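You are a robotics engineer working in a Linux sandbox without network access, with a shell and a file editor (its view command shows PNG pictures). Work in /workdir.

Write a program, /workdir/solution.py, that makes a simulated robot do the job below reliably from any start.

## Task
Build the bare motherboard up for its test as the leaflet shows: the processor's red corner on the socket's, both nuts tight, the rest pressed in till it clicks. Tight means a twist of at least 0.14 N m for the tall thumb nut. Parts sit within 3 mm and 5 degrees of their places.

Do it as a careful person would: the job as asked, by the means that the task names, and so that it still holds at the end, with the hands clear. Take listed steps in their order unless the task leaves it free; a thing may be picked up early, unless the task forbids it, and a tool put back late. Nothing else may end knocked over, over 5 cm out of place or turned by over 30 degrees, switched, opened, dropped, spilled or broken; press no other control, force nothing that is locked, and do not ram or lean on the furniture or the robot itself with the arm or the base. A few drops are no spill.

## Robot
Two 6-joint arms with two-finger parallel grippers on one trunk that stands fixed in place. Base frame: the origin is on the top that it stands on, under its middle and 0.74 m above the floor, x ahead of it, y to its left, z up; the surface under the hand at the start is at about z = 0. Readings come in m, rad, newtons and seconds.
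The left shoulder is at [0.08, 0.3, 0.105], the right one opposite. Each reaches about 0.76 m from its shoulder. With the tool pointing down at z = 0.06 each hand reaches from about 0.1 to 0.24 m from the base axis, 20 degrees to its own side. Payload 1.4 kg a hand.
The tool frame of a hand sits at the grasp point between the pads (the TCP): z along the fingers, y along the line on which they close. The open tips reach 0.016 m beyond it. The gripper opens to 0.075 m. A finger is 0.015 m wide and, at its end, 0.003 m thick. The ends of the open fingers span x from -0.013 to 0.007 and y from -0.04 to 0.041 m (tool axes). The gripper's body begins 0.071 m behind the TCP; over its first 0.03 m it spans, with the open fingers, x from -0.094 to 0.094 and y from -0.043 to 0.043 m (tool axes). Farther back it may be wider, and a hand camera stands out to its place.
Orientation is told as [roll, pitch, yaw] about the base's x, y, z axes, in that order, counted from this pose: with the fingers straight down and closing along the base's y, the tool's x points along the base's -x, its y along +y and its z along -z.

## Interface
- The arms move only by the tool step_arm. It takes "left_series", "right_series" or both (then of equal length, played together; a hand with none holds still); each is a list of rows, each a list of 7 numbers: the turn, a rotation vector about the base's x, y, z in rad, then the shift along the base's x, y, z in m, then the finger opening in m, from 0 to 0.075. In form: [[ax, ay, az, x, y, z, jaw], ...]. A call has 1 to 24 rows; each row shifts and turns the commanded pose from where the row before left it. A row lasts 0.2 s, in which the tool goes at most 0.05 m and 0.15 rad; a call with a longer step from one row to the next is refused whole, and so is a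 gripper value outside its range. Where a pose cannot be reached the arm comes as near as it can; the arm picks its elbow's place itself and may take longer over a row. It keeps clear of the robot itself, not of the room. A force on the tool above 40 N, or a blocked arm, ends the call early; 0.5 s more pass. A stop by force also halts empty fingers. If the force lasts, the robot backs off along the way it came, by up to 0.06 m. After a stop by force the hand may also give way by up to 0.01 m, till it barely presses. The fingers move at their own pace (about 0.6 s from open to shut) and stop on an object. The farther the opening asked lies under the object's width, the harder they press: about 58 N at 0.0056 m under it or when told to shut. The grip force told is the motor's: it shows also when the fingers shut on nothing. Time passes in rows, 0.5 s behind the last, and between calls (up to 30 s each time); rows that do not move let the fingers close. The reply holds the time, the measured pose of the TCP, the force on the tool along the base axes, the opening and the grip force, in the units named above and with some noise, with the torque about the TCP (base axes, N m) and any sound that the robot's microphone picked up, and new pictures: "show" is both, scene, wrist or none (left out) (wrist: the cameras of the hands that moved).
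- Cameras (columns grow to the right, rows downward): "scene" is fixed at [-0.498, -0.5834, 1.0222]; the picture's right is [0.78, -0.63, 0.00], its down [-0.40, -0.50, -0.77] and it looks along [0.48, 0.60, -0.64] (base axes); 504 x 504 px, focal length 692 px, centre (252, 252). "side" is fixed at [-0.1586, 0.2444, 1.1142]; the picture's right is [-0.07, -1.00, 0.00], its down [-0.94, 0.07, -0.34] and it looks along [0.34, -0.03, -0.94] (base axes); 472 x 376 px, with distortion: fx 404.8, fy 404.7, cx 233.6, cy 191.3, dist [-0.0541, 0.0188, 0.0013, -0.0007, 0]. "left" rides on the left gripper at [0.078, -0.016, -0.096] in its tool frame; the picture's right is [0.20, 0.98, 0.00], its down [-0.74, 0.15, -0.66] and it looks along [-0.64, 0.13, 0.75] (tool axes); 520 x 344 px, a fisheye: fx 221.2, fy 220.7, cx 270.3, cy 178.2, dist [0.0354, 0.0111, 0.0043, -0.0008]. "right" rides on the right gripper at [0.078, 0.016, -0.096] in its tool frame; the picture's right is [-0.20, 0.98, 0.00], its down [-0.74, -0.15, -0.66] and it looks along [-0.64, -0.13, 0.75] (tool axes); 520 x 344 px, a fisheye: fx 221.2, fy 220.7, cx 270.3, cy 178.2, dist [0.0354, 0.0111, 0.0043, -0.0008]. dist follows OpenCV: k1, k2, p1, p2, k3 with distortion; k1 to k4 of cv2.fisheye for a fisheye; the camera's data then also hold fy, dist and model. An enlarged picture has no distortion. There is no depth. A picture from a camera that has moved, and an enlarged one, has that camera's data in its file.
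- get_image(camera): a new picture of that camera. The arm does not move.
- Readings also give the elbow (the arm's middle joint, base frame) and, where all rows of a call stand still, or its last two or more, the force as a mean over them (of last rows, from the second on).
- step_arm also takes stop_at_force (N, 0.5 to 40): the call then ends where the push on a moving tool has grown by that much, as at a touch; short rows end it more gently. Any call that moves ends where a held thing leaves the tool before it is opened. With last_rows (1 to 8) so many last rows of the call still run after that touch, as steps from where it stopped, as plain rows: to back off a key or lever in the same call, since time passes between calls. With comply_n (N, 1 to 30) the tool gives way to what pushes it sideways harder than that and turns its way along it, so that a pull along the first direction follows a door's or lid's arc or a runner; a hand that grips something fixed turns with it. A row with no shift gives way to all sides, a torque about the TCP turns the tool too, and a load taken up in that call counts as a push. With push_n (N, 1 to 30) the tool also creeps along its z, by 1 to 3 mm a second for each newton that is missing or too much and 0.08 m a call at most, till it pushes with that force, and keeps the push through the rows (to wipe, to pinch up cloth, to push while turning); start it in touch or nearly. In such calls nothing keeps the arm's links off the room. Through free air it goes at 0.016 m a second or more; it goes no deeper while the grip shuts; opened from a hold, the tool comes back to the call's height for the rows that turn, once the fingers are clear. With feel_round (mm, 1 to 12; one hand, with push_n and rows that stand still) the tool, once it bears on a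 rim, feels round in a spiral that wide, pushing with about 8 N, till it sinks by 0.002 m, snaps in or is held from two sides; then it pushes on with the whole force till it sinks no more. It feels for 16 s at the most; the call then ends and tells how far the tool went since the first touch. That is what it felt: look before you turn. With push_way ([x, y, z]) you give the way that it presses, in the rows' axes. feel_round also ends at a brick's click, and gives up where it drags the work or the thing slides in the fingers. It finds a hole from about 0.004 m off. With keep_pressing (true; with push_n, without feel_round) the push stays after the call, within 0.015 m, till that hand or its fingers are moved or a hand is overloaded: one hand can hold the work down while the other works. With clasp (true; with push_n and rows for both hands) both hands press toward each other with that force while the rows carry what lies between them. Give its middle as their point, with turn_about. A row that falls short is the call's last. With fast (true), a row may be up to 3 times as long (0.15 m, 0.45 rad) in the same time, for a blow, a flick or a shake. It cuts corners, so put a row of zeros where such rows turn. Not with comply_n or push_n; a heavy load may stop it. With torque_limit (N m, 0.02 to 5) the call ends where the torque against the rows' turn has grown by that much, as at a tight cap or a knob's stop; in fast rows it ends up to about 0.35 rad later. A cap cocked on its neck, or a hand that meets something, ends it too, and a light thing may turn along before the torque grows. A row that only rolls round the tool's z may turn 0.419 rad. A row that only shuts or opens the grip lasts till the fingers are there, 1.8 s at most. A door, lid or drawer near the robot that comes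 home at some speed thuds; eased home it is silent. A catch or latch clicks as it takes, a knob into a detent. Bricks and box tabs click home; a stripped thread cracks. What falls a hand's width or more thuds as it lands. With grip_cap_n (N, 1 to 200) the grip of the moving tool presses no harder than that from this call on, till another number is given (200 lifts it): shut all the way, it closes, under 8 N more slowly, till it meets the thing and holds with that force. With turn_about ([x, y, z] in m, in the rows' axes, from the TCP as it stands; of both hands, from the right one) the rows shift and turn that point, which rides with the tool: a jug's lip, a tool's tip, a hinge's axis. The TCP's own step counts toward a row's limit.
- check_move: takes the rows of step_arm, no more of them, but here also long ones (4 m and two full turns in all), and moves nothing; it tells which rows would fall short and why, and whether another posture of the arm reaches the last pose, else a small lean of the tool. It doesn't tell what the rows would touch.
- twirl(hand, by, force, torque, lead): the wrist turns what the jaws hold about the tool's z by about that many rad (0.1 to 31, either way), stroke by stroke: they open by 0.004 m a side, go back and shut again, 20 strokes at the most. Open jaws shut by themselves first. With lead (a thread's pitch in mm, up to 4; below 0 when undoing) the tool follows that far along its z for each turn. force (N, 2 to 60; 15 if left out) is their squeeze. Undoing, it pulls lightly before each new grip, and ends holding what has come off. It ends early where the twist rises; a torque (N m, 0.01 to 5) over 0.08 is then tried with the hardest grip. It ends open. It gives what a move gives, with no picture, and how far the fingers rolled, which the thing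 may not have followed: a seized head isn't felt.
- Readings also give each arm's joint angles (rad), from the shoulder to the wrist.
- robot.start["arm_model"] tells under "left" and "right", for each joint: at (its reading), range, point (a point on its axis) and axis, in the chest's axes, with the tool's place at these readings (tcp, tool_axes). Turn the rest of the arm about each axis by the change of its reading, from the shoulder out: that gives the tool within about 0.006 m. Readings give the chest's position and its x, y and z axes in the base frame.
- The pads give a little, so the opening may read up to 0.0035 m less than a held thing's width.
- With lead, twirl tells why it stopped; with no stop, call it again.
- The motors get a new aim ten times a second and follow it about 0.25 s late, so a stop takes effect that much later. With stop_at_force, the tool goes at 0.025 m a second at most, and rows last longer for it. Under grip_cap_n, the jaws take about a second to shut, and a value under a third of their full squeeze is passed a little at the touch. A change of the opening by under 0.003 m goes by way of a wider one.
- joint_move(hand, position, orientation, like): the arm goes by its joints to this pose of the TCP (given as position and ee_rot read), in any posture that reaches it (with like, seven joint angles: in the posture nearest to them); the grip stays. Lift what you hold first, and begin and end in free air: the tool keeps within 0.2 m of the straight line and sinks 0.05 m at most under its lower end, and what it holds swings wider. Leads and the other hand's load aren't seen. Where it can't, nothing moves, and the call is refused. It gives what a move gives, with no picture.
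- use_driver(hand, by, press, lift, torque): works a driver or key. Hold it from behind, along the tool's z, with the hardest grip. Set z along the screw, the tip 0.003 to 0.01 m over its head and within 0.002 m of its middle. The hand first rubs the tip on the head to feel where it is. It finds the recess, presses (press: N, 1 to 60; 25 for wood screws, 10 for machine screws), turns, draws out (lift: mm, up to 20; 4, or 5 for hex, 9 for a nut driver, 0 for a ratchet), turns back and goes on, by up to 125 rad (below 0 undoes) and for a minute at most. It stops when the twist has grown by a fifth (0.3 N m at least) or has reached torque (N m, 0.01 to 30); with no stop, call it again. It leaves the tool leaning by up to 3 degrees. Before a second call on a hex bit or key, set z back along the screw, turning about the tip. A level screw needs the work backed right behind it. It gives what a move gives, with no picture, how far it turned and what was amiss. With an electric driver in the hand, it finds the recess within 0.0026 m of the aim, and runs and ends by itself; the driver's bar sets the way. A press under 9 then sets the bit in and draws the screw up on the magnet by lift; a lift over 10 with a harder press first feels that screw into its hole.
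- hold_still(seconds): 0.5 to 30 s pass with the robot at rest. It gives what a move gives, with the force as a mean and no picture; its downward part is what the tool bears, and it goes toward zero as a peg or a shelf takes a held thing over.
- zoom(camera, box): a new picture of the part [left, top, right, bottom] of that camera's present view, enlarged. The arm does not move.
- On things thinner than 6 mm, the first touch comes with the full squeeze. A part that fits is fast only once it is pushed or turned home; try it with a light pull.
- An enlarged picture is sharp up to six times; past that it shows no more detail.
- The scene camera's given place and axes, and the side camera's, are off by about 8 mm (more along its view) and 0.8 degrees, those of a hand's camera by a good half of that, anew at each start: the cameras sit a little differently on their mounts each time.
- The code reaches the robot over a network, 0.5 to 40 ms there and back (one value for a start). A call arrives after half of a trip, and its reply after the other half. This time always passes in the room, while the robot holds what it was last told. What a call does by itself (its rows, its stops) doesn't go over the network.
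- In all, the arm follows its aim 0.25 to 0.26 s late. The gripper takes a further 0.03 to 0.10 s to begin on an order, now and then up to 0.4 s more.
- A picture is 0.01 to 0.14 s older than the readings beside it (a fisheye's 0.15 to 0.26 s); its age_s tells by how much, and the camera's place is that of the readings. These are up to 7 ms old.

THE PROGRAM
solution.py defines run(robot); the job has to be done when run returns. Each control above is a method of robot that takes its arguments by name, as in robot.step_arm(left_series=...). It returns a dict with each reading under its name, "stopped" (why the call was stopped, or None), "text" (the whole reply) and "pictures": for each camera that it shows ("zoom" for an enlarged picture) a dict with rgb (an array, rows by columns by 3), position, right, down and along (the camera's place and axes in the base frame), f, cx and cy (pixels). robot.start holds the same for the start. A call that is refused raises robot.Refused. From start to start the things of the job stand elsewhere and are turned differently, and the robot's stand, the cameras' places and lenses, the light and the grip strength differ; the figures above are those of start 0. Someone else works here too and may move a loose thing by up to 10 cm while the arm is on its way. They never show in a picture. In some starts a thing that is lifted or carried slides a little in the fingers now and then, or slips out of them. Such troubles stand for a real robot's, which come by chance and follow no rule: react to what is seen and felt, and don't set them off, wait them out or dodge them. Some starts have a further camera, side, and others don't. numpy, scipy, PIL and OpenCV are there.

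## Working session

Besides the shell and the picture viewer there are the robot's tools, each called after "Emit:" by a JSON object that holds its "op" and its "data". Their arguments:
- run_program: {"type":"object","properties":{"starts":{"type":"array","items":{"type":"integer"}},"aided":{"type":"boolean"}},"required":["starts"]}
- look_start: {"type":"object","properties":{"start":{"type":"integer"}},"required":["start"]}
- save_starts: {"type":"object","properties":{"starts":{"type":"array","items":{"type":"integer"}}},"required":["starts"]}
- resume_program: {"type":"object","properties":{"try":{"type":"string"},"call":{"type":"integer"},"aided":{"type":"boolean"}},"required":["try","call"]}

Start 0 reads:
time_s: 0.0
left_position: [0.3974, 0.2963, 0.1168]
left_ee_rot: [-0.005, 0.021, 0.0]
left_force: [0.4, -0.3, 1.6]
left_torque: [0.02, -0.01, 0.0]
left_opening: 0.075
left_grasp_force: 0.0
left_joint angles: [0.007, 0.449, 0.0, 1.309, 1.405, 1.566, 0.007]
left_elbow: [0.1951, 0.299, 0.343]
right_position: [0.3981, -0.296, 0.1232]
right_ee_rot: [0.007, 0.021, 0.0]
right_force: [-0.2, -0.7, 0.1]
right_torque: [0.02, 0.0, -0.02]
right_opening: 0.075
right_grasp_force: 0.0
right_joint angles: [0.007, 0.454, 0.0, 1.278, 1.431, 1.564, 0.007]
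right_elbow: [0.196, -0.2989, 0.342]
chest position: [-0.0, 0.0001, 0.105]
chest axes: [[1.0, 0.0, 0.0], [0.0, 1.0, 0.0], [0.0, 0.0, 1.0]]
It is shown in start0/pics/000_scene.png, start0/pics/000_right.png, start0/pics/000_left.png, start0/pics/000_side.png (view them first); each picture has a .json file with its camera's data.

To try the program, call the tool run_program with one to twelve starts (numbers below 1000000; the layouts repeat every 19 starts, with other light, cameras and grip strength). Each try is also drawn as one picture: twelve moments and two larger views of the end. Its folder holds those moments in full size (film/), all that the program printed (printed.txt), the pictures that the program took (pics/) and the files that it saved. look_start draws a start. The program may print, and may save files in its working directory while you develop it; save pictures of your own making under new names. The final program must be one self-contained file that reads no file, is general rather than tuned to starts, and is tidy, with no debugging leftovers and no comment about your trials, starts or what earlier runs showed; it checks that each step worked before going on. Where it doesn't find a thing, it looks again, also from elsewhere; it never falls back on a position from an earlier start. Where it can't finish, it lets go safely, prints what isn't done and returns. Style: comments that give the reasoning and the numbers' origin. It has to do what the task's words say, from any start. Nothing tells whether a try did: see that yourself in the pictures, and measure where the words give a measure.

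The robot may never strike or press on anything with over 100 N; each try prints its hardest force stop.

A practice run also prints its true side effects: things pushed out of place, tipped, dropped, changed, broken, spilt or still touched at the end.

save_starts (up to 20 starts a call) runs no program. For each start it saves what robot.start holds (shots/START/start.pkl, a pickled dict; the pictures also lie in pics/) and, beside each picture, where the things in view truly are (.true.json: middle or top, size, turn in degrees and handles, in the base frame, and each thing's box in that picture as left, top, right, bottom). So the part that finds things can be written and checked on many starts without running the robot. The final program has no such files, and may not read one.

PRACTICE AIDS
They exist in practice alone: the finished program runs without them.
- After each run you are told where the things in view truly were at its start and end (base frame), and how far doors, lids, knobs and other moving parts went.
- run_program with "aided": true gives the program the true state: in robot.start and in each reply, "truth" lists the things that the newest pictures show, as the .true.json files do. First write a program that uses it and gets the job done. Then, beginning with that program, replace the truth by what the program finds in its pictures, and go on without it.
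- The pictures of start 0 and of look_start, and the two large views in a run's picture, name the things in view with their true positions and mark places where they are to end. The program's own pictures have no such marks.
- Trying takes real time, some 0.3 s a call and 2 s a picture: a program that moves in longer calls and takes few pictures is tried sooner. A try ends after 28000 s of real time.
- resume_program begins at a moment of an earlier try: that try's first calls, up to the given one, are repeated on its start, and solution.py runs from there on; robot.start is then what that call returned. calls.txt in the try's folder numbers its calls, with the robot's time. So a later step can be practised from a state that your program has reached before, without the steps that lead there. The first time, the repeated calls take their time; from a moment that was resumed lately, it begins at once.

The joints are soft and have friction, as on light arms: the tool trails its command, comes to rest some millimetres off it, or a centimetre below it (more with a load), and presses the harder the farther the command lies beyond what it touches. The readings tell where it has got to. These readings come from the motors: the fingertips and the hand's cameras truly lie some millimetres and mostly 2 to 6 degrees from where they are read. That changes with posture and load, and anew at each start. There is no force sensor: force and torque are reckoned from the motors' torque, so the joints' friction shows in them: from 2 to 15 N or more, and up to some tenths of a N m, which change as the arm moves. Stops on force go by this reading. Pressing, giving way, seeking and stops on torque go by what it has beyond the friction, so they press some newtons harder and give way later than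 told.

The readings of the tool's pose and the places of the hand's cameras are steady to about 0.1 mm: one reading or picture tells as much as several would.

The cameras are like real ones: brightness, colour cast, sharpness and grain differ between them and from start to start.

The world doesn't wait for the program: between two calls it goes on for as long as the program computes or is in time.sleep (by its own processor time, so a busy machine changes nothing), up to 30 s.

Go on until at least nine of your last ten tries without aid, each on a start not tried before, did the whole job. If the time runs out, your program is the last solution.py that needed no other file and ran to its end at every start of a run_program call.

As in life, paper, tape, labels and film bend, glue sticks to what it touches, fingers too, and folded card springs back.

```bash
cd /workdir && ls -laR . | head -50 && cat start0/pics/*.json && nproc && free -g && python3 -c "import cv2, numpy, scipy; print(cv2.__version__, numpy.__version__, scipy.__version__)"
```

```text
.:
total 16
drwxr-xr-x  4 agent agent 4096 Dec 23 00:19 .
drwxr-xr-x 22 root  root  4096 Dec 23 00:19 ..
drwxr-xr-x  2 agent agent 4096 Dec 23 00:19 pics
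drwxr-xr-x  3 agent agent 4096 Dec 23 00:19 start0

./pics:
total 8
drwxr-xr-x 2 agent agent 4096 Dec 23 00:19 .
drwxr-xr-x 4 agent agent 4096 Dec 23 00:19 ..

./start0:
total 12
drwxr-xr-x 3 agent agent 4096 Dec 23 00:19 .
drwxr-xr-x 4 agent agent 4096 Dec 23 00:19 ..
drwxr-xr-x 2 agent agent 4096 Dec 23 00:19 pics

./start0/pics:
total 1248
drwxr-xr-x 2 agent agent   4096 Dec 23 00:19 .
drwxr-xr-x 3 agent agent   4096 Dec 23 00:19 ..
-rw-r--r-- 1 agent agent    271 Jan  1  1970 000_left.json
-rw-r--r-- 1 agent agent 298152 Jan  1  1970 000_left.png
-rw-r--r-- 1 agent agent    274 Jan  1  1970 000_right.json
-rw-r--r-- 1 agent agent 224737 Jan  1  1970 000_right.png
-rw-r--r-- 1 agent agent    198 Jan  1  1970 000_scene.json
-rw-r--r-- 1 agent agent 419019 Jan  1  1970 000_scene.png
-rw-r--r-- 1 agent agent    279 Jan  1  1970 000_side.json
-rw-r--r-- 1 agent agent 303593 Jan  1  1970 000_side.png
{"position": [0.3216, 0.2806, 0.2151], "right": [-0.2039, 0.979, -0.0014], "down": [0.7516, 0.1575, 0.6405], "along": [0.6273, 0.1295, -0.768], "f": 221.2, "cx": 270.3, "cy": 178.2, "fy": 220.7, "dist": [0.0354, 0.0111, 0.0043, -0.0008], "model": "fisheye", "age_s": 0.2}{"position": [0.3217, -0.2807, 0.2209], "right": [0.2027, 0.9792, 0.0026], "down": [0.7514, -0.1573, 0.6409], "along": [0.628, -0.128, -0.7677], "f": 221.2, "cx": 270.3, "cy": 178.2, "fy": 220.7, "dist": [0.0354, 0.0111, 0.0043, -0.0008], "model": "fisheye", "age_s": 0.242}{"position": [-0.498, -0.5834, 1.0222], "right": [0.778, -0.6282, 0.0], "down": [-0.4011, -0.4967, -0.7697], "along": [0.4835, 0.5988, -0.6384], "f": 692.4, "cx": 252.0, "cy": 252.0, "age_s": 0.053}{"position": [-0.1586, 0.2444, 1.1142], "right": [-0.0748, -0.9972, 0.0], "down": [-0.9383, 0.0704, -0.3386], "along": [0.3376, -0.0253, -0.9409],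 "f": 404.8, "cx": 233.6, "cy": 191.3, "fy": 404.7, "dist": [-0.0541, 0.0188, 0.0013, -0.0007, 0], "model": "radial", "age_s": 0.028}2
               total        used        free      shared  buff/cache   available
Mem:               3           0           3           0           0           3
Swap:              0           0           0
4.12.0 2.3.5 1.16.1
```

View /workdir/start0/pics/000_scene.png

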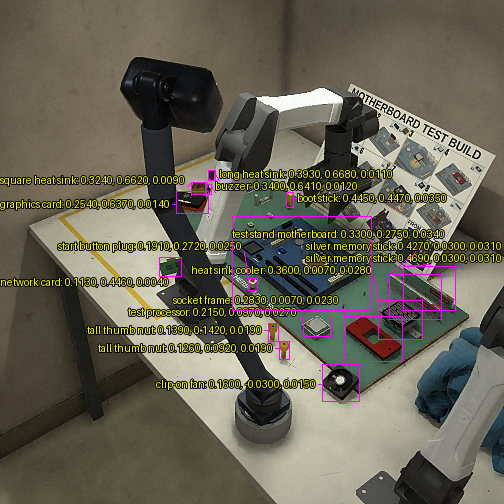

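View /workdir/start0/pics/000_right.png

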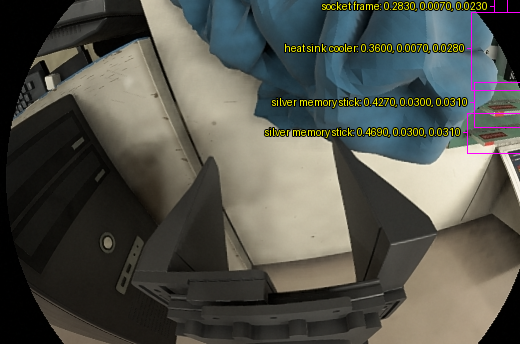

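View /workdir/start0/pics/000_left.png

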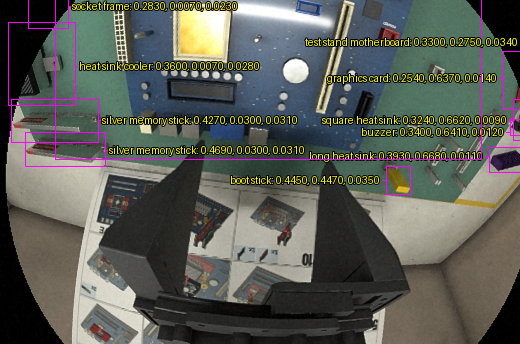

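View /workdir/start0/pics/000_side.png

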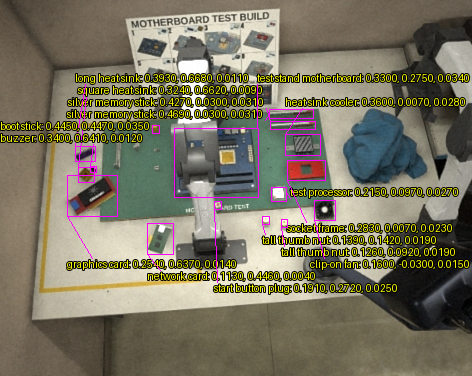

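Emit:
{"op": "save_starts", "data": {"starts": [0,1,2,3,4,5,6,7,8,9,10,11,12,13,14,15,16,17,18,19]}}

```text
shots/0: start.pkl, pics/000_scene.true.json, pics/000_right.true.json, pics/000_left.true.json, pics/000_side.true.json
shots/1: start.pkl, pics/000_scene.true.json, pics/000_right.true.json, pics/000_left.true.json, pics/000_side.true.json
shots/2: start.pkl, pics/000_scene.true.json, pics/000_right.true.json, pics/000_left.true.json, pics/000_side.true.json
shots/3: start.pkl, pics/000_scene.true.json, pics/000_right.true.json, pics/000_left.true.json, pics/000_side.true.json
shots/4: start.pkl, pics/000_scene.true.json, pics/000_right.true.json, pics/000_left.true.json, pics/000_side.true.json
shots/5: start.pkl, pics/000_scene.true.json, pics/000_right.true.json, pics/000_left.true.json, pics/000_side.true.json
shots/6: start.pkl, pics/000_scene.true.json, pics/000_right.true.json, pics/000_left.true.json, pics/000_side.true.json
shots/7: start.pkl, pics/000_scene.true.json, pics/000_right.true.json, pics/000_left.true.json, pics/000_side.true.json
shots/8: start.pkl, pics/000_scene.true.json, pics/000_right.true.json, pics/000_left.true.json, pics/000_side.true.json
shots/9: start.pkl, pics/000_scene.true.json, pics/000_right.true.json, pics/000_left.true.json, pics/000_side.true.json
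shots/10: start.pkl, pics/000_scene.true.json, pics/000_right.true.json, pics/000_left.true.json, pics/000_side.true.json
shots/11: start.pkl, pics/000_scene.true.json, pics/000_right.true.json, pics/000_left.true.json, pics/000_side.true.json
shots/12: start.pkl, pics/000_scene.true.json, pics/000_right.true.json, pics/000_left.true.json, pics/000_side.true.json
shots/13: start.pkl, pics/000_scene.true.json, pics/000_right.true.json, pics/000_left.true.json, pics/000_side.true.json
shots/14: start.pkl, pics/000_scene.true.json, pics/000_right.true.json, pics/000_left.true.json, pics/000_side.true.json
shots/15: start.pkl, pics/000_scene.true.json, pics/000_right.true.json, pics/000_left.true.json, pics/000_side.true.json
shots/16: start.pkl, pics/000_scene.true.json, pics/000_right.true.json, pics/000_left.true.json, pics/000_side.true.json
shots/17: start.pkl, pics/000_scene.true.json, pics/000_right.true.json, pics/000_left.true.json, pics/000_side.true.json
shots/18: start.pkl, pics/000_scene.true.json, pics/000_right.true.json, pics/000_left.true.json, pics/000_side.true.json
shots/19: start.pkl, pics/000_scene.true.json, pics/000_right.true.json, pics/000_left.true.json, pics/000_side.true.json
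```

```bash
cd /workdir && cat shots/0/pics/000_scene.true.json | head -c 6000; echo; python3 -c "
import pickle
d=pickle.load(open('shots/0/start.pkl','rb'))
for k,v in d.items():
    if k=='pictures':
        for c,p in v.items(): print(c,{a:(b if a!='rgb' else b.shape) for a,b in p.items()})
    else: print(k,repr(v))
"
```

```text
{"time_s": 0.0, "things": [{"name": "test processor", "centre": [0.215, 0.097, 0.027], "size": [0.038, 0.038, 0.006], "yaw": -90.0, "tilt": 0, "foot_top_z": [0.024, 0.03], "box": [303, 317, 330, 336]}, {"name": "socket frame", "centre": [0.283, 0.007, 0.023], "size": [0.104, 0.052, 0.009], "yaw": -90.0, "tilt": 0, "foot_top_z": [0.018, 0.027], "box": [345, 316, 402, 361]}, {"name": "heat sink cooler", "centre": [0.36, 0.007, 0.028], "size": [0.104, 0.054, 0.032], "yaw": -90.0, "tilt": 0, "foot_top_z": [0.012, 0.044], "box": [378, 300, 422, 339]}, {"name": "tall thumb nut", "centre": [0.139, 0.142, 0.019], "size": [0.018, 0.018, 0.037], "yaw": 41.0, "tilt": 0, "foot_top_z": [0.0, 0.037], "box": [268, 323, 278, 341]}, {"name": "tall thumb nut", "centre": [0.126, 0.092, 0.019], "size": [0.018, 0.018, 0.037], "yaw": -109.0, "tilt": 0, "foot_top_z": [0.0, 0.037], "box": [279, 341, 289, 359]}, {"name": "clip-on fan", "centre": [0.16, -0.03, 0.015], "size": [0.05, 0.05, 0.015], "yaw": 94.0, "tilt": 17, "foot_top_z": [0.0, 0.03], "box": [322, 364, 359, 401]}, {"name": "silver memory stick", "centre": [0.469, 0.03, 0.031], "size": [0.133, 0.006, 0.034], "yaw": -90.0, "tilt": 3, "foot_top_z": [0.014, 0.048], "box": [403, 266, 455, 310]}, {"name": "silver memory stick", "centre": [0.427, 0.03, 0.031], "size": [0.133, 0.006, 0.034], "yaw": -90.0, "tilt": 3, "foot_top_z": [0.014, 0.048], "box": [389, 274, 441, 319]}, {"name": "graphics card", "centre":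 [0.254, 0.637, 0.014], "size": [0.02, 0.133, 0.068], "yaw": -90.0, "tilt": 91, "foot_top_z": [0.0, 0.027], "box": [176, 191, 208, 213]}, {"name": "network card", "centre": [0.113, 0.446, 0.004], "size": [0.016, 0.077, 0.056], "yaw": -22.0, "tilt": 90, "foot_top_z": [-0.007, 0.016], "box": [159, 257, 181, 276]}, {"name": "square heat sink", "centre": [0.324, 0.662, 0.009], "size": [0.032, 0.032, 0.017], "yaw": 48.0, "tilt": 0, "foot_top_z": [0.0, 0.017], "box": [191, 182, 206, 194]}, {"name": "long heat sink", "centre": [0.393, 0.668, 0.011], "size": [0.056, 0.014, 0.022], "yaw": 114.0, "tilt": 0, "foot_top_z": [0.0, 0.022], "box": [208, 170, 215, 180]}, {"name": "boot stick", "centre": [0.445, 0.447, 0.035], "size": [0.017, 0.008, 0.044], "yaw": -90.0, "tilt": 0, "foot_top_z": [0.013, 0.057], "box": [286, 192, 293, 207]}, {"name": "buzzer", "centre": [0.34, 0.641, 0.012], "size": [0.013, 0.013, 0.024], "yaw": 65.0, "tilt": 180, "foot_top_z": [0.0, 0.024], "box": [206, 184, 211, 194]}, {"name": "start button plug", "centre": [0.191, 0.272, 0.025], "size": [0.015, 0.015, 0.026], "yaw": 15.0, "tilt": 0, "foot_top_z": [0.012, 0.039], "box": [248, 278, 257, 290]}, {"name": "test stand motherboard", "centre": [0.33, 0.275, 0.034], "size": [0.24, 0.202, 0.044], "yaw": -90.0, "tilt": 0, "foot_top_z": [0.012, 0.056], "box": [232, 216, 371, 310]}]}
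stopped None
text 'time_s: 0.0\nleft_position: [0.3974, 0.2963, 0.1168]\nleft_ee_rot: [-0.005, 0.021, 0.0]\nleft_force: [0.4, -0.3, 1.6]\nleft_torque: [0.02, -0.01, 0.0]\nleft_opening: 0.075\nleft_grasp_force: 0.0\nleft_joint angles: [0.007, 0.449, 0.0, 1.309, 1.405, 1.566, 0.007]\nleft_elbow: [0.1951, 0.299, 0.343]\nright_position: [0.3981, -0.296, 0.1232]\nright_ee_rot: [0.007, 0.021, 0.0]\nright_force: [-0.2, -0.7, 0.1]\nright_torque: [0.02, 0.0, -0.02]\nright_opening: 0.075\nright_grasp_force: 0.0\nright_joint angles: [0.007, 0.454, 0.0, 1.278, 1.431, 1.564, 0.007]\nright_elbow: [0.196, -0.2989, 0.342]\nchest position: [-0.0, 0.0001, 0.105]\nchest axes: [[1.0, 0.0, 0.0], [0.0, 1.0, 0.0], [0.0, 0.0, 1.0]]'
time_s 0.0
left_position [0.3974, 0.2963, 0.1168]
left_ee_rot [-0.005, 0.021, 0.0]
left_force [0.4, -0.3, 1.6]
left_torque [0.02, -0.01, 0.0]
left_opening 0.075
left_grasp_force 0.0
left_joint angles [0.007, 0.449, 0.0, 1.309, 1.405, 1.566, 0.007]
left_elbow [0.1951, 0.299, 0.343]
right_position [0.3981, -0.296, 0.1232]
right_ee_rot [0.007, 0.021, 0.0]
right_force [-0.2, -0.7, 0.1]
right_torque [0.02, 0.0, -0.02]
right_opening 0.075
right_grasp_force 0.0
right_joint angles [0.007, 0.454, 0.0, 1.278, 1.431, 1.564, 0.007]
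right_elbow [0.196, -0.2989, 0.342]
chest position [-0.0, 0.0001, 0.105]
chest axes [[1.0, 0.0, 0.0], [0.0, 1.0, 0.0], [0.0, 0.0, 1.0]]
scene {'position': array([-0.498 , -0.5834,  1.0222]), 'right': array([ 0.778 , -0.6282,  0.    ]), 'down': array([-0.4011, -0.4967, -0.7697]), 'along': array([ 0.4835,  0.5988, -0.6384]), 'f': 692.4, 'cx': 252.0, 'cy': 252.0, 'age_s': 0.053, 'rgb': (504, 504, 3)}
right {'position': array([ 0.3217, -0.2807,  0.2209]), 'right': array([0.2027, 0.9792, 0.0026]), 'down': array([ 0.7514, -0.1573,  0.6409]), 'along': array([ 0.628 , -0.128 , -0.7677]), 'f': 221.2, 'cx': 270.3, 'cy': 178.2, 'fy': 220.7, 'dist': array([ 0.0354,  0.0111,  0.0043, -0.0008]), 'model': 'fisheye', 'age_s': 0.242, 'rgb': (344, 520, 3)}
left {'position': array([0.3216, 0.2806, 0.2151]), 'right': array([-0.2039,  0.979 , -0.0014]), 'down': array([0.7516, 0.1575, 0.6405]), 'along': array([ 0.6273,  0.1295, -0.768 ]), 'f': 221.2, 'cx': 270.3, 'cy': 178.2, 'fy': 220.7, 'dist': array([ 0.0354,  0.0111,  0.0043, -0.0008]), 'model': 'fisheye', 'age_s': 0.2, 'rgb': (344, 520, 3)}
side {'position': array([-0.1586,  0.2444,  1.1142]), 'right': array([-0.0748, -0.9972,  0.    ]), 'down': array([-0.9383,  0.0704, -0.3386]), 'along': array([ 0.3376, -0.0253, -0.9409]), 'f': 404.8, 'cx': 233.6, 'cy': 191.3, 'fy': 404.7, 'dist': array([-0.0541,  0.0188,  0.0013, -0.0007,  0.    ]), 'model': 'radial', 'age_s': 0.028, 'rgb': (376, 472, 3)}
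arm_model {'left': {'at': [0.00681, 0.44907, 0.0, 1.30882, 1.40499, 1.56486, 0.0075], 'range': [[-2.58309, 3.01942], [-1.53589, 2.05949], [0.0, 0.0], [0.03491, 3.05433], [-1.53589, 1.53589], [0.03491, 3.10669], [-2.05949, 2.05949]], 'point': [[0.06, 0.3, -0.0409], [0.08, 0.2998, 0.0], [0.08, 0.2998, 0.0], [0.1946, 0.2991, 0.2379], [0.4465, 0.2974, 0.2513], [0.4844, 0.2971, 0.1765], [0.4442, 0.2972, 0.142]], 'axis': [[0.0, 0.0, -1.0], [0.0067, 1.0, 0.0], [0.0, 0.0, 0.0], [0.0067, 1.0, 0.0], [0.0067, 1.0, 0.0], [0.9998, -0.0067, -0.0211], [0.0211, 0.0058, 0.9998]], 'slides': [False, False, False, False, False, False, False], 'tcp': [0.3974, 0.2964, 0.012], 'tool_axes': [[-0.9998, -0.0007, 0.0212], [-0.0009, 1.0, -0.0058], [-0.0211, -0.0058, -0.9998]]}, 'right': {'at': [0.00716, 0.45309, 0.0, 1.27776, 1.43117, 1.56416, 0.00733], 'range': [[-2.58309, 3.01942], [-1.53589, 2.05949], [0.0, 0.0], [0.03491, 3.05433], [-1.53589, 1.53589], [0.03491, 3.10669], [-2.05949, 2.05949]], 'point': [[0.06, -0.3, -0.0409], [0.08, -0.2998, 0.0], [0.08, -0.2998, 0.0], [0.1956, -0.299, 0.2374], [0.447, -0.2972, 0.2576], [0.485, -0.2969, 0.1828], [0.4448, -0.297, 0.1483]], 'axis': [[0.0, 0.0, 1.0], [-0.0072, 1.0, 0.0], [0.0, 0.0, 0.0], [-0.0072, 1.0, 0.0], [-0.0072, 1.0, 0.0], [-0.9998, -0.0072, 0.0204], [-0.0205, 0.0066, -0.9998]], 'slides': [False, False, False, False, False, False, False], 'tcp': [0.3981, -0.2961, 0.0182], 'tool_axes': [[-0.9998, 0.0002, 0.0205], [0.0003, 1.0, 0.0066], [-0.0205, 0.0066, -0.9998]]}}
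```

```bash
cd /workdir && cat > show_truth.py <<'E'
import json,glob,pickle,sys
import numpy as np
from collections import defaultdict
T=defaultdict(list)
for s in range(20):
    th={}
    for f in glob.glob(f'shots/{s}/pics/*.true.json'):
        for t in json.load(open(f))['things']:
            th[(t['name'],tuple(t['centre']))]=t
    for k,t in th.items(): T[k[0]].append((s,t))
    d=pickle.load(open(f'shots/{s}/start.pkl','rb'))
    print(s,d['left_position'],d['right_position'],d['chest position'],list(d['pictures']),d['pictures']['scene']['position'],d['pictures'].get('side',{}).get('position'))
for n in sys.argv[1:]:
    print(n)
    for s,t in T[n]: print('  ',s,t['centre'],t['size'],t['yaw'],t['tilt'])
print({k:len(v) for k,v in T.items()})
E
python3 show_truth.py "test stand motherboard" "test processor"
cat > solution.py <<'E'
import numpy as np
def run(robot):
    r=robot.step_arm(left_series=[[0,0,0,-0.02,0.025,0.012,0.075]]*12)
    print(r['text'])
    r=robot.get_image(camera='side')
    r=robot.zoom(camera='side',box=[120,0,290,120])
    print({k:(v if k!='rgb' else v.shape) for k,v in r['pictures']['zoom'].items()}, r['text'])
    for b in ([125,15,205,75],[200,15,280,75],[125,55,205,115],[200,55,280,115],[160,115,270,215],[250,100,350,240],[50,110,190,260]):
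        r=robot.zoom(camera='side',box=b)
        print({k:(v if k!='rgb' else v.shape) for k,v in r['pictures']['zoom'].items()})
    r=robot.zoom(camera='scene',box=[330,80,504,280])
    r=robot.zoom(camera='scene',box=[230,200,380,320])
    print({k:(v if k!='rgb' else v.shape) for k,v in r['pictures']['zoom'].items()})
E
```

```text
0 [0.3974, 0.2963, 0.1168] [0.3981, -0.296, 0.1232] [-0.0, 0.0001, 0.105] ['scene', 'right', 'left', 'side'] [-0.498  -0.5834  1.0222] [-0.1586  0.2444  1.1142]
1 [0.3985, 0.2966, 0.1194] [0.399, -0.2962, 0.1235] [-0.0001, 0.0, 0.1049] ['scene', 'right', 'left', 'side'] [-0.205  -0.4047  0.821 ] [ 0.1098 -0.7962  0.3468]
2 [0.3966, 0.2964, 0.1163] [0.3959, -0.2969, 0.1232] [-0.0001, -0.0, 0.105] ['scene', 'right', 'left', 'side'] [-0.1767 -0.3198  0.8835] [ 0.1039 -0.7701  0.3253]
3 [0.3981, 0.2967, 0.1116] [0.3984, -0.2967, 0.119] [0.0, -0.0001, 0.1051] ['scene', 'right', 'left', 'side'] [ 0.0047 -0.1682  1.0492] [-0.5307 -0.8674  0.5126]
4 [0.398, 0.2962, 0.1154] [0.3919, -0.305, 0.1211] [-0.0, 0.0001, 0.1052] ['scene', 'right', 'left', 'side'] [-0.1465 -0.3725  0.8545] [ 0.2005 -0.7681  0.3291]
5 [0.3941, 0.2964, 0.1162] [0.3989, -0.2965, 0.1186] [-0.0, 0.0, 0.1049] ['scene', 'right', 'left', 'side'] [-0.2877 -0.4664  0.7176] [ 0.1153 -0.8258  0.3551]
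6 [0.3973, 0.2962, 0.1123] [0.3996, -0.2968, 0.119] [-0.0002, 0.0001, 0.1052] ['scene', 'right', 'left', 'side'] [-0.3703 -0.7833  0.8218] [-0.0634 -0.0114  1.3975]
7 [0.397, 0.2969, 0.1124] [0.3991, -0.2963, 0.1191] [-0.0, 0.0, 0.105] ['scene', 'right', 'left', 'side'] [-0.3945 -1.1676  1.3443] [-0.4287 -0.7441  0.4665]
8 [0.3933, 0.2969, 0.1142] [0.3992, -0.2968, 0.119] [-0.0, 0.0001, 0.1051] ['scene', 'right', 'left', 'side'] [-0.0804 -0.3457  0.8679] [-0.3669 -0.8759  0.625 ]
9 [0.3948, 0.2965, 0.1109] [0.4003, -0.2964, 0.1239] [-0.0002, 0.0, 0.105] ['scene', 'right', 'left', 'side'] [-0.4771 -0.5282  1.0384] [ 0.3552 -0.7297  0.4391]
10 [0.1889, 0.6303, 0.1152] [0.398, -0.2962, 0.1236] [-0.0001, 0.0001, 0.1048] ['scene', 'right', 'left', 'side'] [-0.5411 -0.6299  0.9063] [-1.0464 -1.4263  1.0436]
11 [0.3996, 0.2964, 0.1118] [0.3955, -0.2963, 0.1214] [0.0, -0.0001, 0.1052] ['scene', 'right', 'left', 'side'] [ 0.0421 -0.1163  1.0468] [ 0.5709 -1.109   0.5563]
12 [0.396, 0.2967, 0.1144] [0.3986, -0.2967, 0.121] [0.0002, -0.0, 0.1049] ['scene', 'right', 'left', 'side'] [ 0.0806 -0.0642  1.0554] [-0.6079 -0.7444  0.4928]
13 [0.3979, 0.2961, 0.1105] [0.3997, -0.2971, 0.1168] [-0.0001, 0.0, 0.1051] ['scene', 'right', 'left', 'side'] [-0.2025 -0.4784  0.8478] [-0.0245 -1.1858  0.5235]
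14 [0.1684, 0.5376, 0.1124] [0.4003, -0.2953, 0.1196] [-0.0002, 0.0, 0.1051] ['scene', 'right', 'left', 'side'] [-0.7349 -0.7663  1.2777] [-0.3407 -0.5781  0.4761]
15 [0.398, 0.2962, 0.1133] [0.3974, -0.2966, 0.1203] [0.0001, -0.0001, 0.105] ['scene', 'right', 'left', 'side'] [-0.1548 -0.316   0.8686] [-0.5924 -0.7188  0.5854]
16 [0.394, 0.297, 0.1129] [0.3987, -0.2962, 0.1189] [0.0, 0.0001, 0.105] ['scene', 'right', 'left', 'side'] [-0.0886 -0.4571  0.8775] [-0.0713 -1.1752  0.4811]
17 [0.3981, 0.2966, 0.1144] [0.3984, -0.2963, 0.1209] [-0.0, 0.0001, 0.105] ['scene', 'right', 'left', 'side'] [-0.2125 -0.4133  0.822 ] [-0.6876 -1.1844  0.754 ]
18 [0.3991, 0.2963, 0.1089] [0.3994, -0.2965, 0.1185] [0.0, 0.0001, 0.105] ['scene', 'right', 'left', 'side'] [-0.202  -0.8247  0.9105] [-0.9113 -1.0104  0.5872]
19 [0.3974, 0.2962, 0.1171] [0.3978, -0.2961, 0.1232] [0.0001, 0.0, 0.105] ['scene', 'right', 'left', 'side'] [-0.1673 -0.4982  0.7824] [ 0.3076 -0.7458  0.4217]
test stand motherboard
   0 [0.33, 0.275, 0.034] [0.24, 0.202, 0.044] -90.0 0
   9 [0.33, 0.275, 0.034] [0.24, 0.202, 0.044] -90.0 0
   10 [0.33, 0.275, 0.034] [0.24, 0.202, 0.044] -90.0 0
   19 [0.33, 0.275, 0.034] [0.24, 0.202, 0.044] -90.0 0
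test processor
   0 [0.215, 0.097, 0.027] [0.038, 0.038, 0.006] -90.0 0
   1 [0.215, -0.103, 0.027] [0.038, 0.038, 0.006] -90.0 0
   2 [0.215, -0.103, 0.027] [0.038, 0.038, 0.006] -90.0 0
   3 [0.215, -0.103, 0.027] [0.038, 0.038, 0.006] -90.0 0
   4 [0.215, -0.003, 0.027] [0.038, 0.038, 0.006] -90.0 0
   5 [0.215, -0.103, 0.027] [0.038, 0.038, 0.006] -90.0 0
   6 [0.215, -0.103, 0.027] [0.038, 0.038, 0.006] -90.0 0
   7 [0.165, -0.253, 0.027] [0.038, 0.038, 0.006] -90.0 0
   8 [0.215, -0.103, 0.027] [0.038, 0.038, 0.006] -90.0 0
   9 [0.215, 0.097, 0.027] [0.038, 0.038, 0.006] -90.0 0
   10 [0.215, 0.097, 0.027] [0.038, 0.038, 0.006] -90.0 0
   11 [0.215, -0.203, 0.027] [0.038, 0.038, 0.006] -90.0 0
   12 [0.215, -0.053, 0.027] [0.038, 0.038, 0.006] -90.0 0
   13 [0.215, -0.203, 0.027] [0.038, 0.038, 0.006] -90.0 0
   14 [0.215, -0.003, 0.027] [0.038, 0.038, 0.006] -90.0 0
   15 [0.215, -0.003, 0.027] [0.038, 0.038, 0.006] -90.0 0
   16 [0.215, -0.203, 0.027] [0.038, 0.038, 0.006] -90.0 0
   17 [0.215, -0.053, 0.027] [0.038, 0.038, 0.006] -90.0 0
   18 [0.215, -0.103, 0.027] [0.038, 0.038, 0.006] -90.0 0
   19 [0.215, 0.097, 0.027] [0.038, 0.038, 0.006] -90.0 0
{'test processor': 20, 'socket frame': 20, 'heat sink cooler': 20, 'tall thumb nut': 40, 'clip-on fan': 20, 'silver memory stick': 40, 'graphics card': 20, 'network card': 20, 'square heat sink': 20, 'long heat sink': 20, 'boot stick': 20, 'buzzer': 19, 'start button plug': 20, 'test stand motherboard': 4, 'blue staff t-shirt': 16, 'motherboard leaflet': 1}
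```

Emit:
{"op": "run_program", "data": {"starts": [0]}}

```text
start 0: the program ran to its end; ended at 2 s after 12 calls; force stops 0; side effects: staff tee is still touched; picture: runs/002_start0/film.png
truly, at the start (base frame, m): test processor middle [0.215, 0.097, 0.027], turned -90.0 degrees; socket frame middle [0.283, 0.007, 0.023], turned -90.0 degrees; heat sink cooler middle [0.36, 0.007, 0.028], turned -90.0 degrees; tall thumb nut middle [0.139, 0.142, 0.019], turned 41.0 degrees; tall thumb nut middle [0.126, 0.092, 0.019], turned -109.0 degrees; clip-on fan middle [0.16, -0.03, 0.015], turned 94.0 degrees; silver memory stick middle [0.469, 0.03, 0.031], turned -90.0 degrees; silver memory stick middle [0.427, 0.03, 0.031], turned -90.0 degrees; graphics card middle [0.254, 0.637, 0.014], turned -90.0 degrees; network card middle [0.113, 0.446, 0.004], turned -22.0 degrees; square heat sink middle [0.324, 0.662, 0.009], turned 48.0 degrees; long heat sink middle [0.393, 0.668, 0.011], turned 114.0 degrees; boot stick middle [0.445, 0.447, 0.035], turned -90.0 degrees; buzzer middle [0.34, 0.641, 0.012], turned 65.0 degrees; start button plug middle [0.191, 0.272, 0.025], turned 15.0 degrees; test stand motherboard middle [0.33, 0.275, 0.034], turned -90.0 degrees
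truly, at the end (base frame, m): test processor middle [0.215, 0.097, 0.027], turned -90.0 degrees; socket frame middle [0.283, 0.007, 0.023], turned -90.0 degrees; heat sink cooler middle [0.36, 0.007, 0.028], turned -90.0 degrees; tall thumb nut middle [0.139, 0.142, 0.019], turned 41.0 degrees; tall thumb nut middle [0.126, 0.092, 0.019], turned -109.0 degrees; clip-on fan middle [0.16, -0.03, 0.015], turned 94.0 degrees; silver memory stick middle [0.469, 0.03, 0.031], turned -90.0 degrees; silver memory stick middle [0.427, 0.03, 0.031], turned -90.0 degrees; graphics card middle [0.254, 0.637, 0.014], turned -90.0 degrees; network card middle [0.113, 0.446, 0.004], turned -22.0 degrees; square heat sink middle [0.324, 0.662, 0.009], turned 48.0 degrees; long heat sink middle [0.393, 0.668, 0.011], turned 114.0 degrees; boot stick middle [0.445, 0.447, 0.035], turned -90.0 degrees; buzzer middle [0.34, 0.641, 0.012], turned 65.0 degrees; start button plug middle [0.191, 0.272, 0.025], turned 15.0 degrees; blue staff t-shirt middle [0.327, -0.215, 0.044], its own corners (two of the hem, then the upper outer ends) [[0.233, -0.223, 0.003], [0.337, -0.197, 0.002], [0.246, -0.344, 0.012], [0.258, -0.156, 0.001]], the middle of its top edge [0.437, -0.247, 0.005], 12% lying open
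618]
chest position: [-0.0, 0.0001, 0.105]
chest axes: [[1.0, 0.0001, 0.0], [-0.0001, 1.0, 0.0], [0.0, 0.0, 1.0]]
{'position': array([-0.1586,  0.2444,  1.1142]), 'right': array([-0.0748, -0.9972,  0.    ]), 'down': array([-0.9383,  0.0704, -0.3386]), 'along': array([ 0.3376, -0.0253, -0.9409]), 'f': 1107.2, 'cx': 315.3, 'cy': 541.7, 'age_s': 0.045, 'rgb': (376, 472, 3)} 2.74 times; it has an f, cx and cy of its own
{'position': array([-0.1586,  0.2444,  1.1142]), 'right': array([-0.0748, -0.9972,  0.    ]), 'down': array([-0.9383,  0.0704, -0.3386]), 'along': array([ 0.3376, -0.0253, -0.9409]), 'f': 2349.2, 'cx': 638.5, 'cy': 1047.1, 'age_s': 0.032, 'rgb': (376, 472, 3)}
{'position': array([-0.1586,  0.2444,  1.1142]), 'right': array([-0.0748, -0.9972,  0.    ]), 'down': array([-0.9383,  0.0704, -0.3386]), 'along': array([ 0.3376, -0.0253, -0.9409]), 'f': 2361.4, 'cx': 197.7, 'cy': 1050.0, 'age_s': 0.052, 'rgb': (376, 472, 3)}
{'position': array([-0.1586,  0.2444,  1.1142]), 'right': array([-0.0748, -0.9972,  0.    ]), 'down': array([-0.9383,  0.0704, -0.3386]), 'along': array([ 0.3376, -0.0253, -0.9409]), 'f': 2359.0, 'cx': 638.7, 'cy': 812.7, 'age_s': 0.038, 'rgb': (376, 472, 3)}
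{'position': array([-0.1586,  0.2444,  1.1142]), 'right': array([-0.0748, -0.9972,  0.    ]), 'down': array([-0.9383,  0.0704, -0.3386]), 'along': array([ 0.3376, -0.0253, -0.9409]), 'f': 2368.8, 'cx': 197.9, 'cy': 814.3, 'age_s': 0.038, 'rgb': (376, 472, 3)}
{'position': array([-0.1586,  0.2444,  1.1142]), 'right': array([-0.0748, -0.9972,  0.    ]), 'down': array([-0.9383,  0.0704, -0.3386]), 'along': array([ 0.3376, -0.0253, -0.9409]), 'f': 1517.5, 'cx': 305.9, 'cy': 287.2, 'age_s': 0.025, 'rgb': (376, 472, 3)}
{'position': array([-0.1586,  0.2444,  1.1142]), 'right': array([-0.0748, -0.9972,  0.    ]), 'down': array([-0.9383,  0.0704, -0.3386]), 'along': array([ 0.3376, -0.0253, -0.9409]), 'f': 1079.7, 'cx': 57.6, 'cy': 245.7, 'age_s': 0.045, 'rgb': (376, 472, 3)}
{'position': array([-0.1586,  0.2444,  1.1142]), 'right': array([-0.0748, -0.9972,  0.    ]), 'down': array([-0.9383,  0.0704, -0.3386]), 'along': array([ 0.3376, -0.0253, -0.9409]), 'f': 1003.3, 'cx': 520.3, 'cy': 204.4, 'age_s': 0.032, 'rgb': (376, 472, 3)}
{'position': array([-0.498 , -0.5834,  1.0222]), 'right': array([ 0.778 , -0.6282,  0.    ]), 'down': array([-0.4011, -0.4967, -0.7697]), 'along': array([ 0.4835,  0.5988, -0.6384]), 'f': 2326.3, 'cx': 73.9, 'cy': 225.1, 'age_s': 0.054, 'rgb': (504, 504, 3)}
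```

```bash
cd /workdir && ls -R runs/002_start0 | head -60; cat runs/002_start0/calls.txt; head -30 runs/002_start0/printed.txt
cat > mont.py <<'E'
import sys
from PIL import Image
def mont(files,out,cols=2,scale=1.0):
    ims=[Image.open(f).convert('RGB') if isinstance(f,str) else Image.fromarray(f) for f in files]
    ims=[i.resize((int(i.width*scale),int(i.height*scale)),Image.LANCZOS) for i in ims]
    w=max(i.width for i in ims);h=max(i.height for i in ims)
    rows=(len(ims)+cols-1)//cols
    M=Image.new('RGB',(w*cols,h*rows))
    for k,i in enumerate(ims): M.paste(i,((k%cols)*w,(k//cols)*h))
    M.save(out)
if __name__=='__main__':
    mont(sys.argv[4:],sys.argv[1],int(sys.argv[2]),float(sys.argv[3]))
E
```

```text
runs/002_start0:
calls.txt
film
film.png
pics
printed.txt
solution.py

runs/002_start0/film:
00_0s.png
01_0s.png
02_0s.png
03_0s.png
04_0s.png
05_0s.png
06_2s.png
07_2s.png
08_2s.png
09_2s.png
10_2s.png
11_2s.png

runs/002_start0/pics:
000_left.json
000_left.png
000_right.json
000_right.png
000_scene.json
000_scene.png
000_side.json
000_side.png
002_side.json
002_side.png
003_zoom.json
003_zoom.png
004_zoom.json
004_zoom.png
005_zoom.json
005_zoom.png
006_zoom.json
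006_zoom.png
007_zoom.json
007_zoom.png
008_zoom.json
008_zoom.png
009_zoom.json
009_zoom.png
010_zoom.json
010_zoom.png
011_zoom.json
011_zoom.png
012_zoom.json
012_zoom.png
1 1.6 s step_arm
2 1.6 s get_image
3 1.6 s zoom
4 1.6 s zoom
5 1.6 s zoom
6 1.6 s zoom
7 1.6 s zoom
8 1.7 s zoom
9 1.7 s zoom
10 1.7 s zoom
11 1.7 s zoom
12 1.7 s zoom
time_s: 1.6
left_position: [0.3027, 0.4137, 0.1705]
left_ee_rot: [-0.007, 0.017, 0.005]
left_force: [4.7, 1.9, 1.5]
left_torque: [0.02, -0.11, 0.04]
left_opening: 0.075
left_grasp_force: 0.0
left_joint angles: [-0.379, 0.171, 0.0, 1.461, 1.529, 1.571, -0.374]
left_elbow: [0.12, 0.324, 0.3651]
left hand out of reach, approached as far as the arm can: row 5 (row 5: joint 4 at its end (1 is at the shoulder); short by 0.011 m and 0.0 rad)
right_position: [0.3981, -0.2954, 0.1232]
right_ee_rot: [0.007, 0.021, 0.002]
right_force: [-1.6, 0.3, -0.5]
right_torque: [0.01, 0.01, 0.04]
right_opening: 0.075
right_grasp_force: 0.1
right_joint angles: [0.009, 0.454, 0.0, 1.278, 1.431, 1.564, 0.007]
right_elbow: [0.196, -0.2989, 0.342]
left joints allow a turn about the tool's z of: [1.745, -2.618]
chest position: [-0.0, 0.0001, 0.105]
chest axes: [[1.0, 0.0001, 0.0], [-0.0001, 1.0, 0.0], [0.0, 0.0, 1.0]]
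{'position': array([-0.1586,  0.2444,  1.1142]), 'right': array([-0.0748, -0.9972,  0.    ]), 'down': array([-0.9383,  0.0704, -0.3386]), 'along': array([ 0.3376, -0.0253, -0.9409]), 'f': 1107.2, 'cx': 315.3, 'cy': 541.7, 'age_s': 0.045, 'rgb': (376, 472, 3)} 2.74 times; it has an f, cx and cy of its own
{'position': array([-0.1586,  0.2444,  1.1142]), 'right': array([-0.0748, -0.9972,  0.    ]), 'down': array([-0.9383,  0.0704, -0.3386]), 'along': array([ 0.3376, -0.0253, -0.9409]), 'f': 2349.2, 'cx': 638.5, 'cy': 1047.1, 'age_s': 0.032, 'rgb': (376, 472, 3)}
{'position': array([-0.1586,  0.2444,  1.1142]), 'right': array([-0.0748, -0.9972,  0.    ]), 'down': array([-0.9383,  0.0704, -0.3386]), 'along': array([ 0.3376, -0.0253, -0.9409]), 'f': 2361.4, 'cx': 197.7, 'cy': 1050.0, 'age_s': 0.052, 'rgb': (376, 472, 3)}
{'position': array([-0.1586,  0.2444,  1.1142]), 'right': array([-0.0748, -0.9972,  0.    ]), 'down': array([-0.9383,  0.0704, -0.3386]), 'along': array([ 0.3376, -0.0253, -0.9409]), 'f': 2359.0, 'cx': 638.7, 'cy': 812.7, 'age_s': 0.038, 'rgb': (376, 472, 3)}
{'position': array([-0.1586,  0.2444,  1.1142]), 'right': array([-0.0748, -0.9972,  0.    ]), 'down': array([-0.9383,  0.0704, -0.3386]), 'along': array([ 0.3376, -0.0253, -0.9409]), 'f': 2368.8, 'cx': 197.9, 'cy': 814.3, 'age_s': 0.038, 'rgb': (376, 472, 3)}
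{'position': array([-0.1586,  0.2444,  1.1142]), 'right': array([-0.0748, -0.9972,  0.    ]), 'down': array([-0.9383,  0.0704, -0.3386]), 'along': array([ 0.3376, -0.0253, -0.9409]), 'f': 1517.5, 'cx': 305.9, 'cy': 287.2, 'age_s': 0.025, 'rgb': (376, 472, 3)}
{'position': array([-0.1586,  0.2444,  1.1142]), 'right': array([-0.0748, -0.9972,  0.    ]), 'down': array([-0.9383,  0.0704, -0.3386]), 'along': array([ 0.3376, -0.0253, -0.9409]), 'f': 1079.7, 'cx': 57.6, 'cy': 245.7, 'age_s': 0.045, 'rgb': (376, 472, 3)}
{'position': array([-0.1586,  0.2444,  1.1142]), 'right': array([-0.0748, -0.9972,  0.    ]), 'down': array([-0.9383,  0.0704, -0.3386]), 'along': array([ 0.3376, -0.0253, -0.9409]), 'f': 1003.3, 'cx': 520.3, 'cy': 204.4, 'age_s': 0.032, 'rgb': (376, 472, 3)}
{'position': array([-0.498 , -0.5834,  1.0222]), 'right': array([ 0.778 , -0.6282,  0.    ]), 'down': array([-0.4011, -0.4967, -0.7697]), 'along': array([ 0.4835,  0.5988, -0.6384]), 'f': 2326.3, 'cx': 73.9, 'cy': 225.1, 'age_s': 0.054, 'rgb': (504, 504, 3)}
```

```bash
cd /workdir && P=runs/002_start0/pics; python3 mont.py /tmp/a.png 2 1.5 $P/004_zoom.png $P/005_zoom.png $P/006_zoom.png $P/007_zoom.png; python3 mont.py /tmp/b.png 3 1 $P/008_zoom.png $P/009_zoom.png $P/010_zoom.png $P/011_zoom.png $P/012_zoom.png $P/003_zoom.png
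```

```text
(no output)
```

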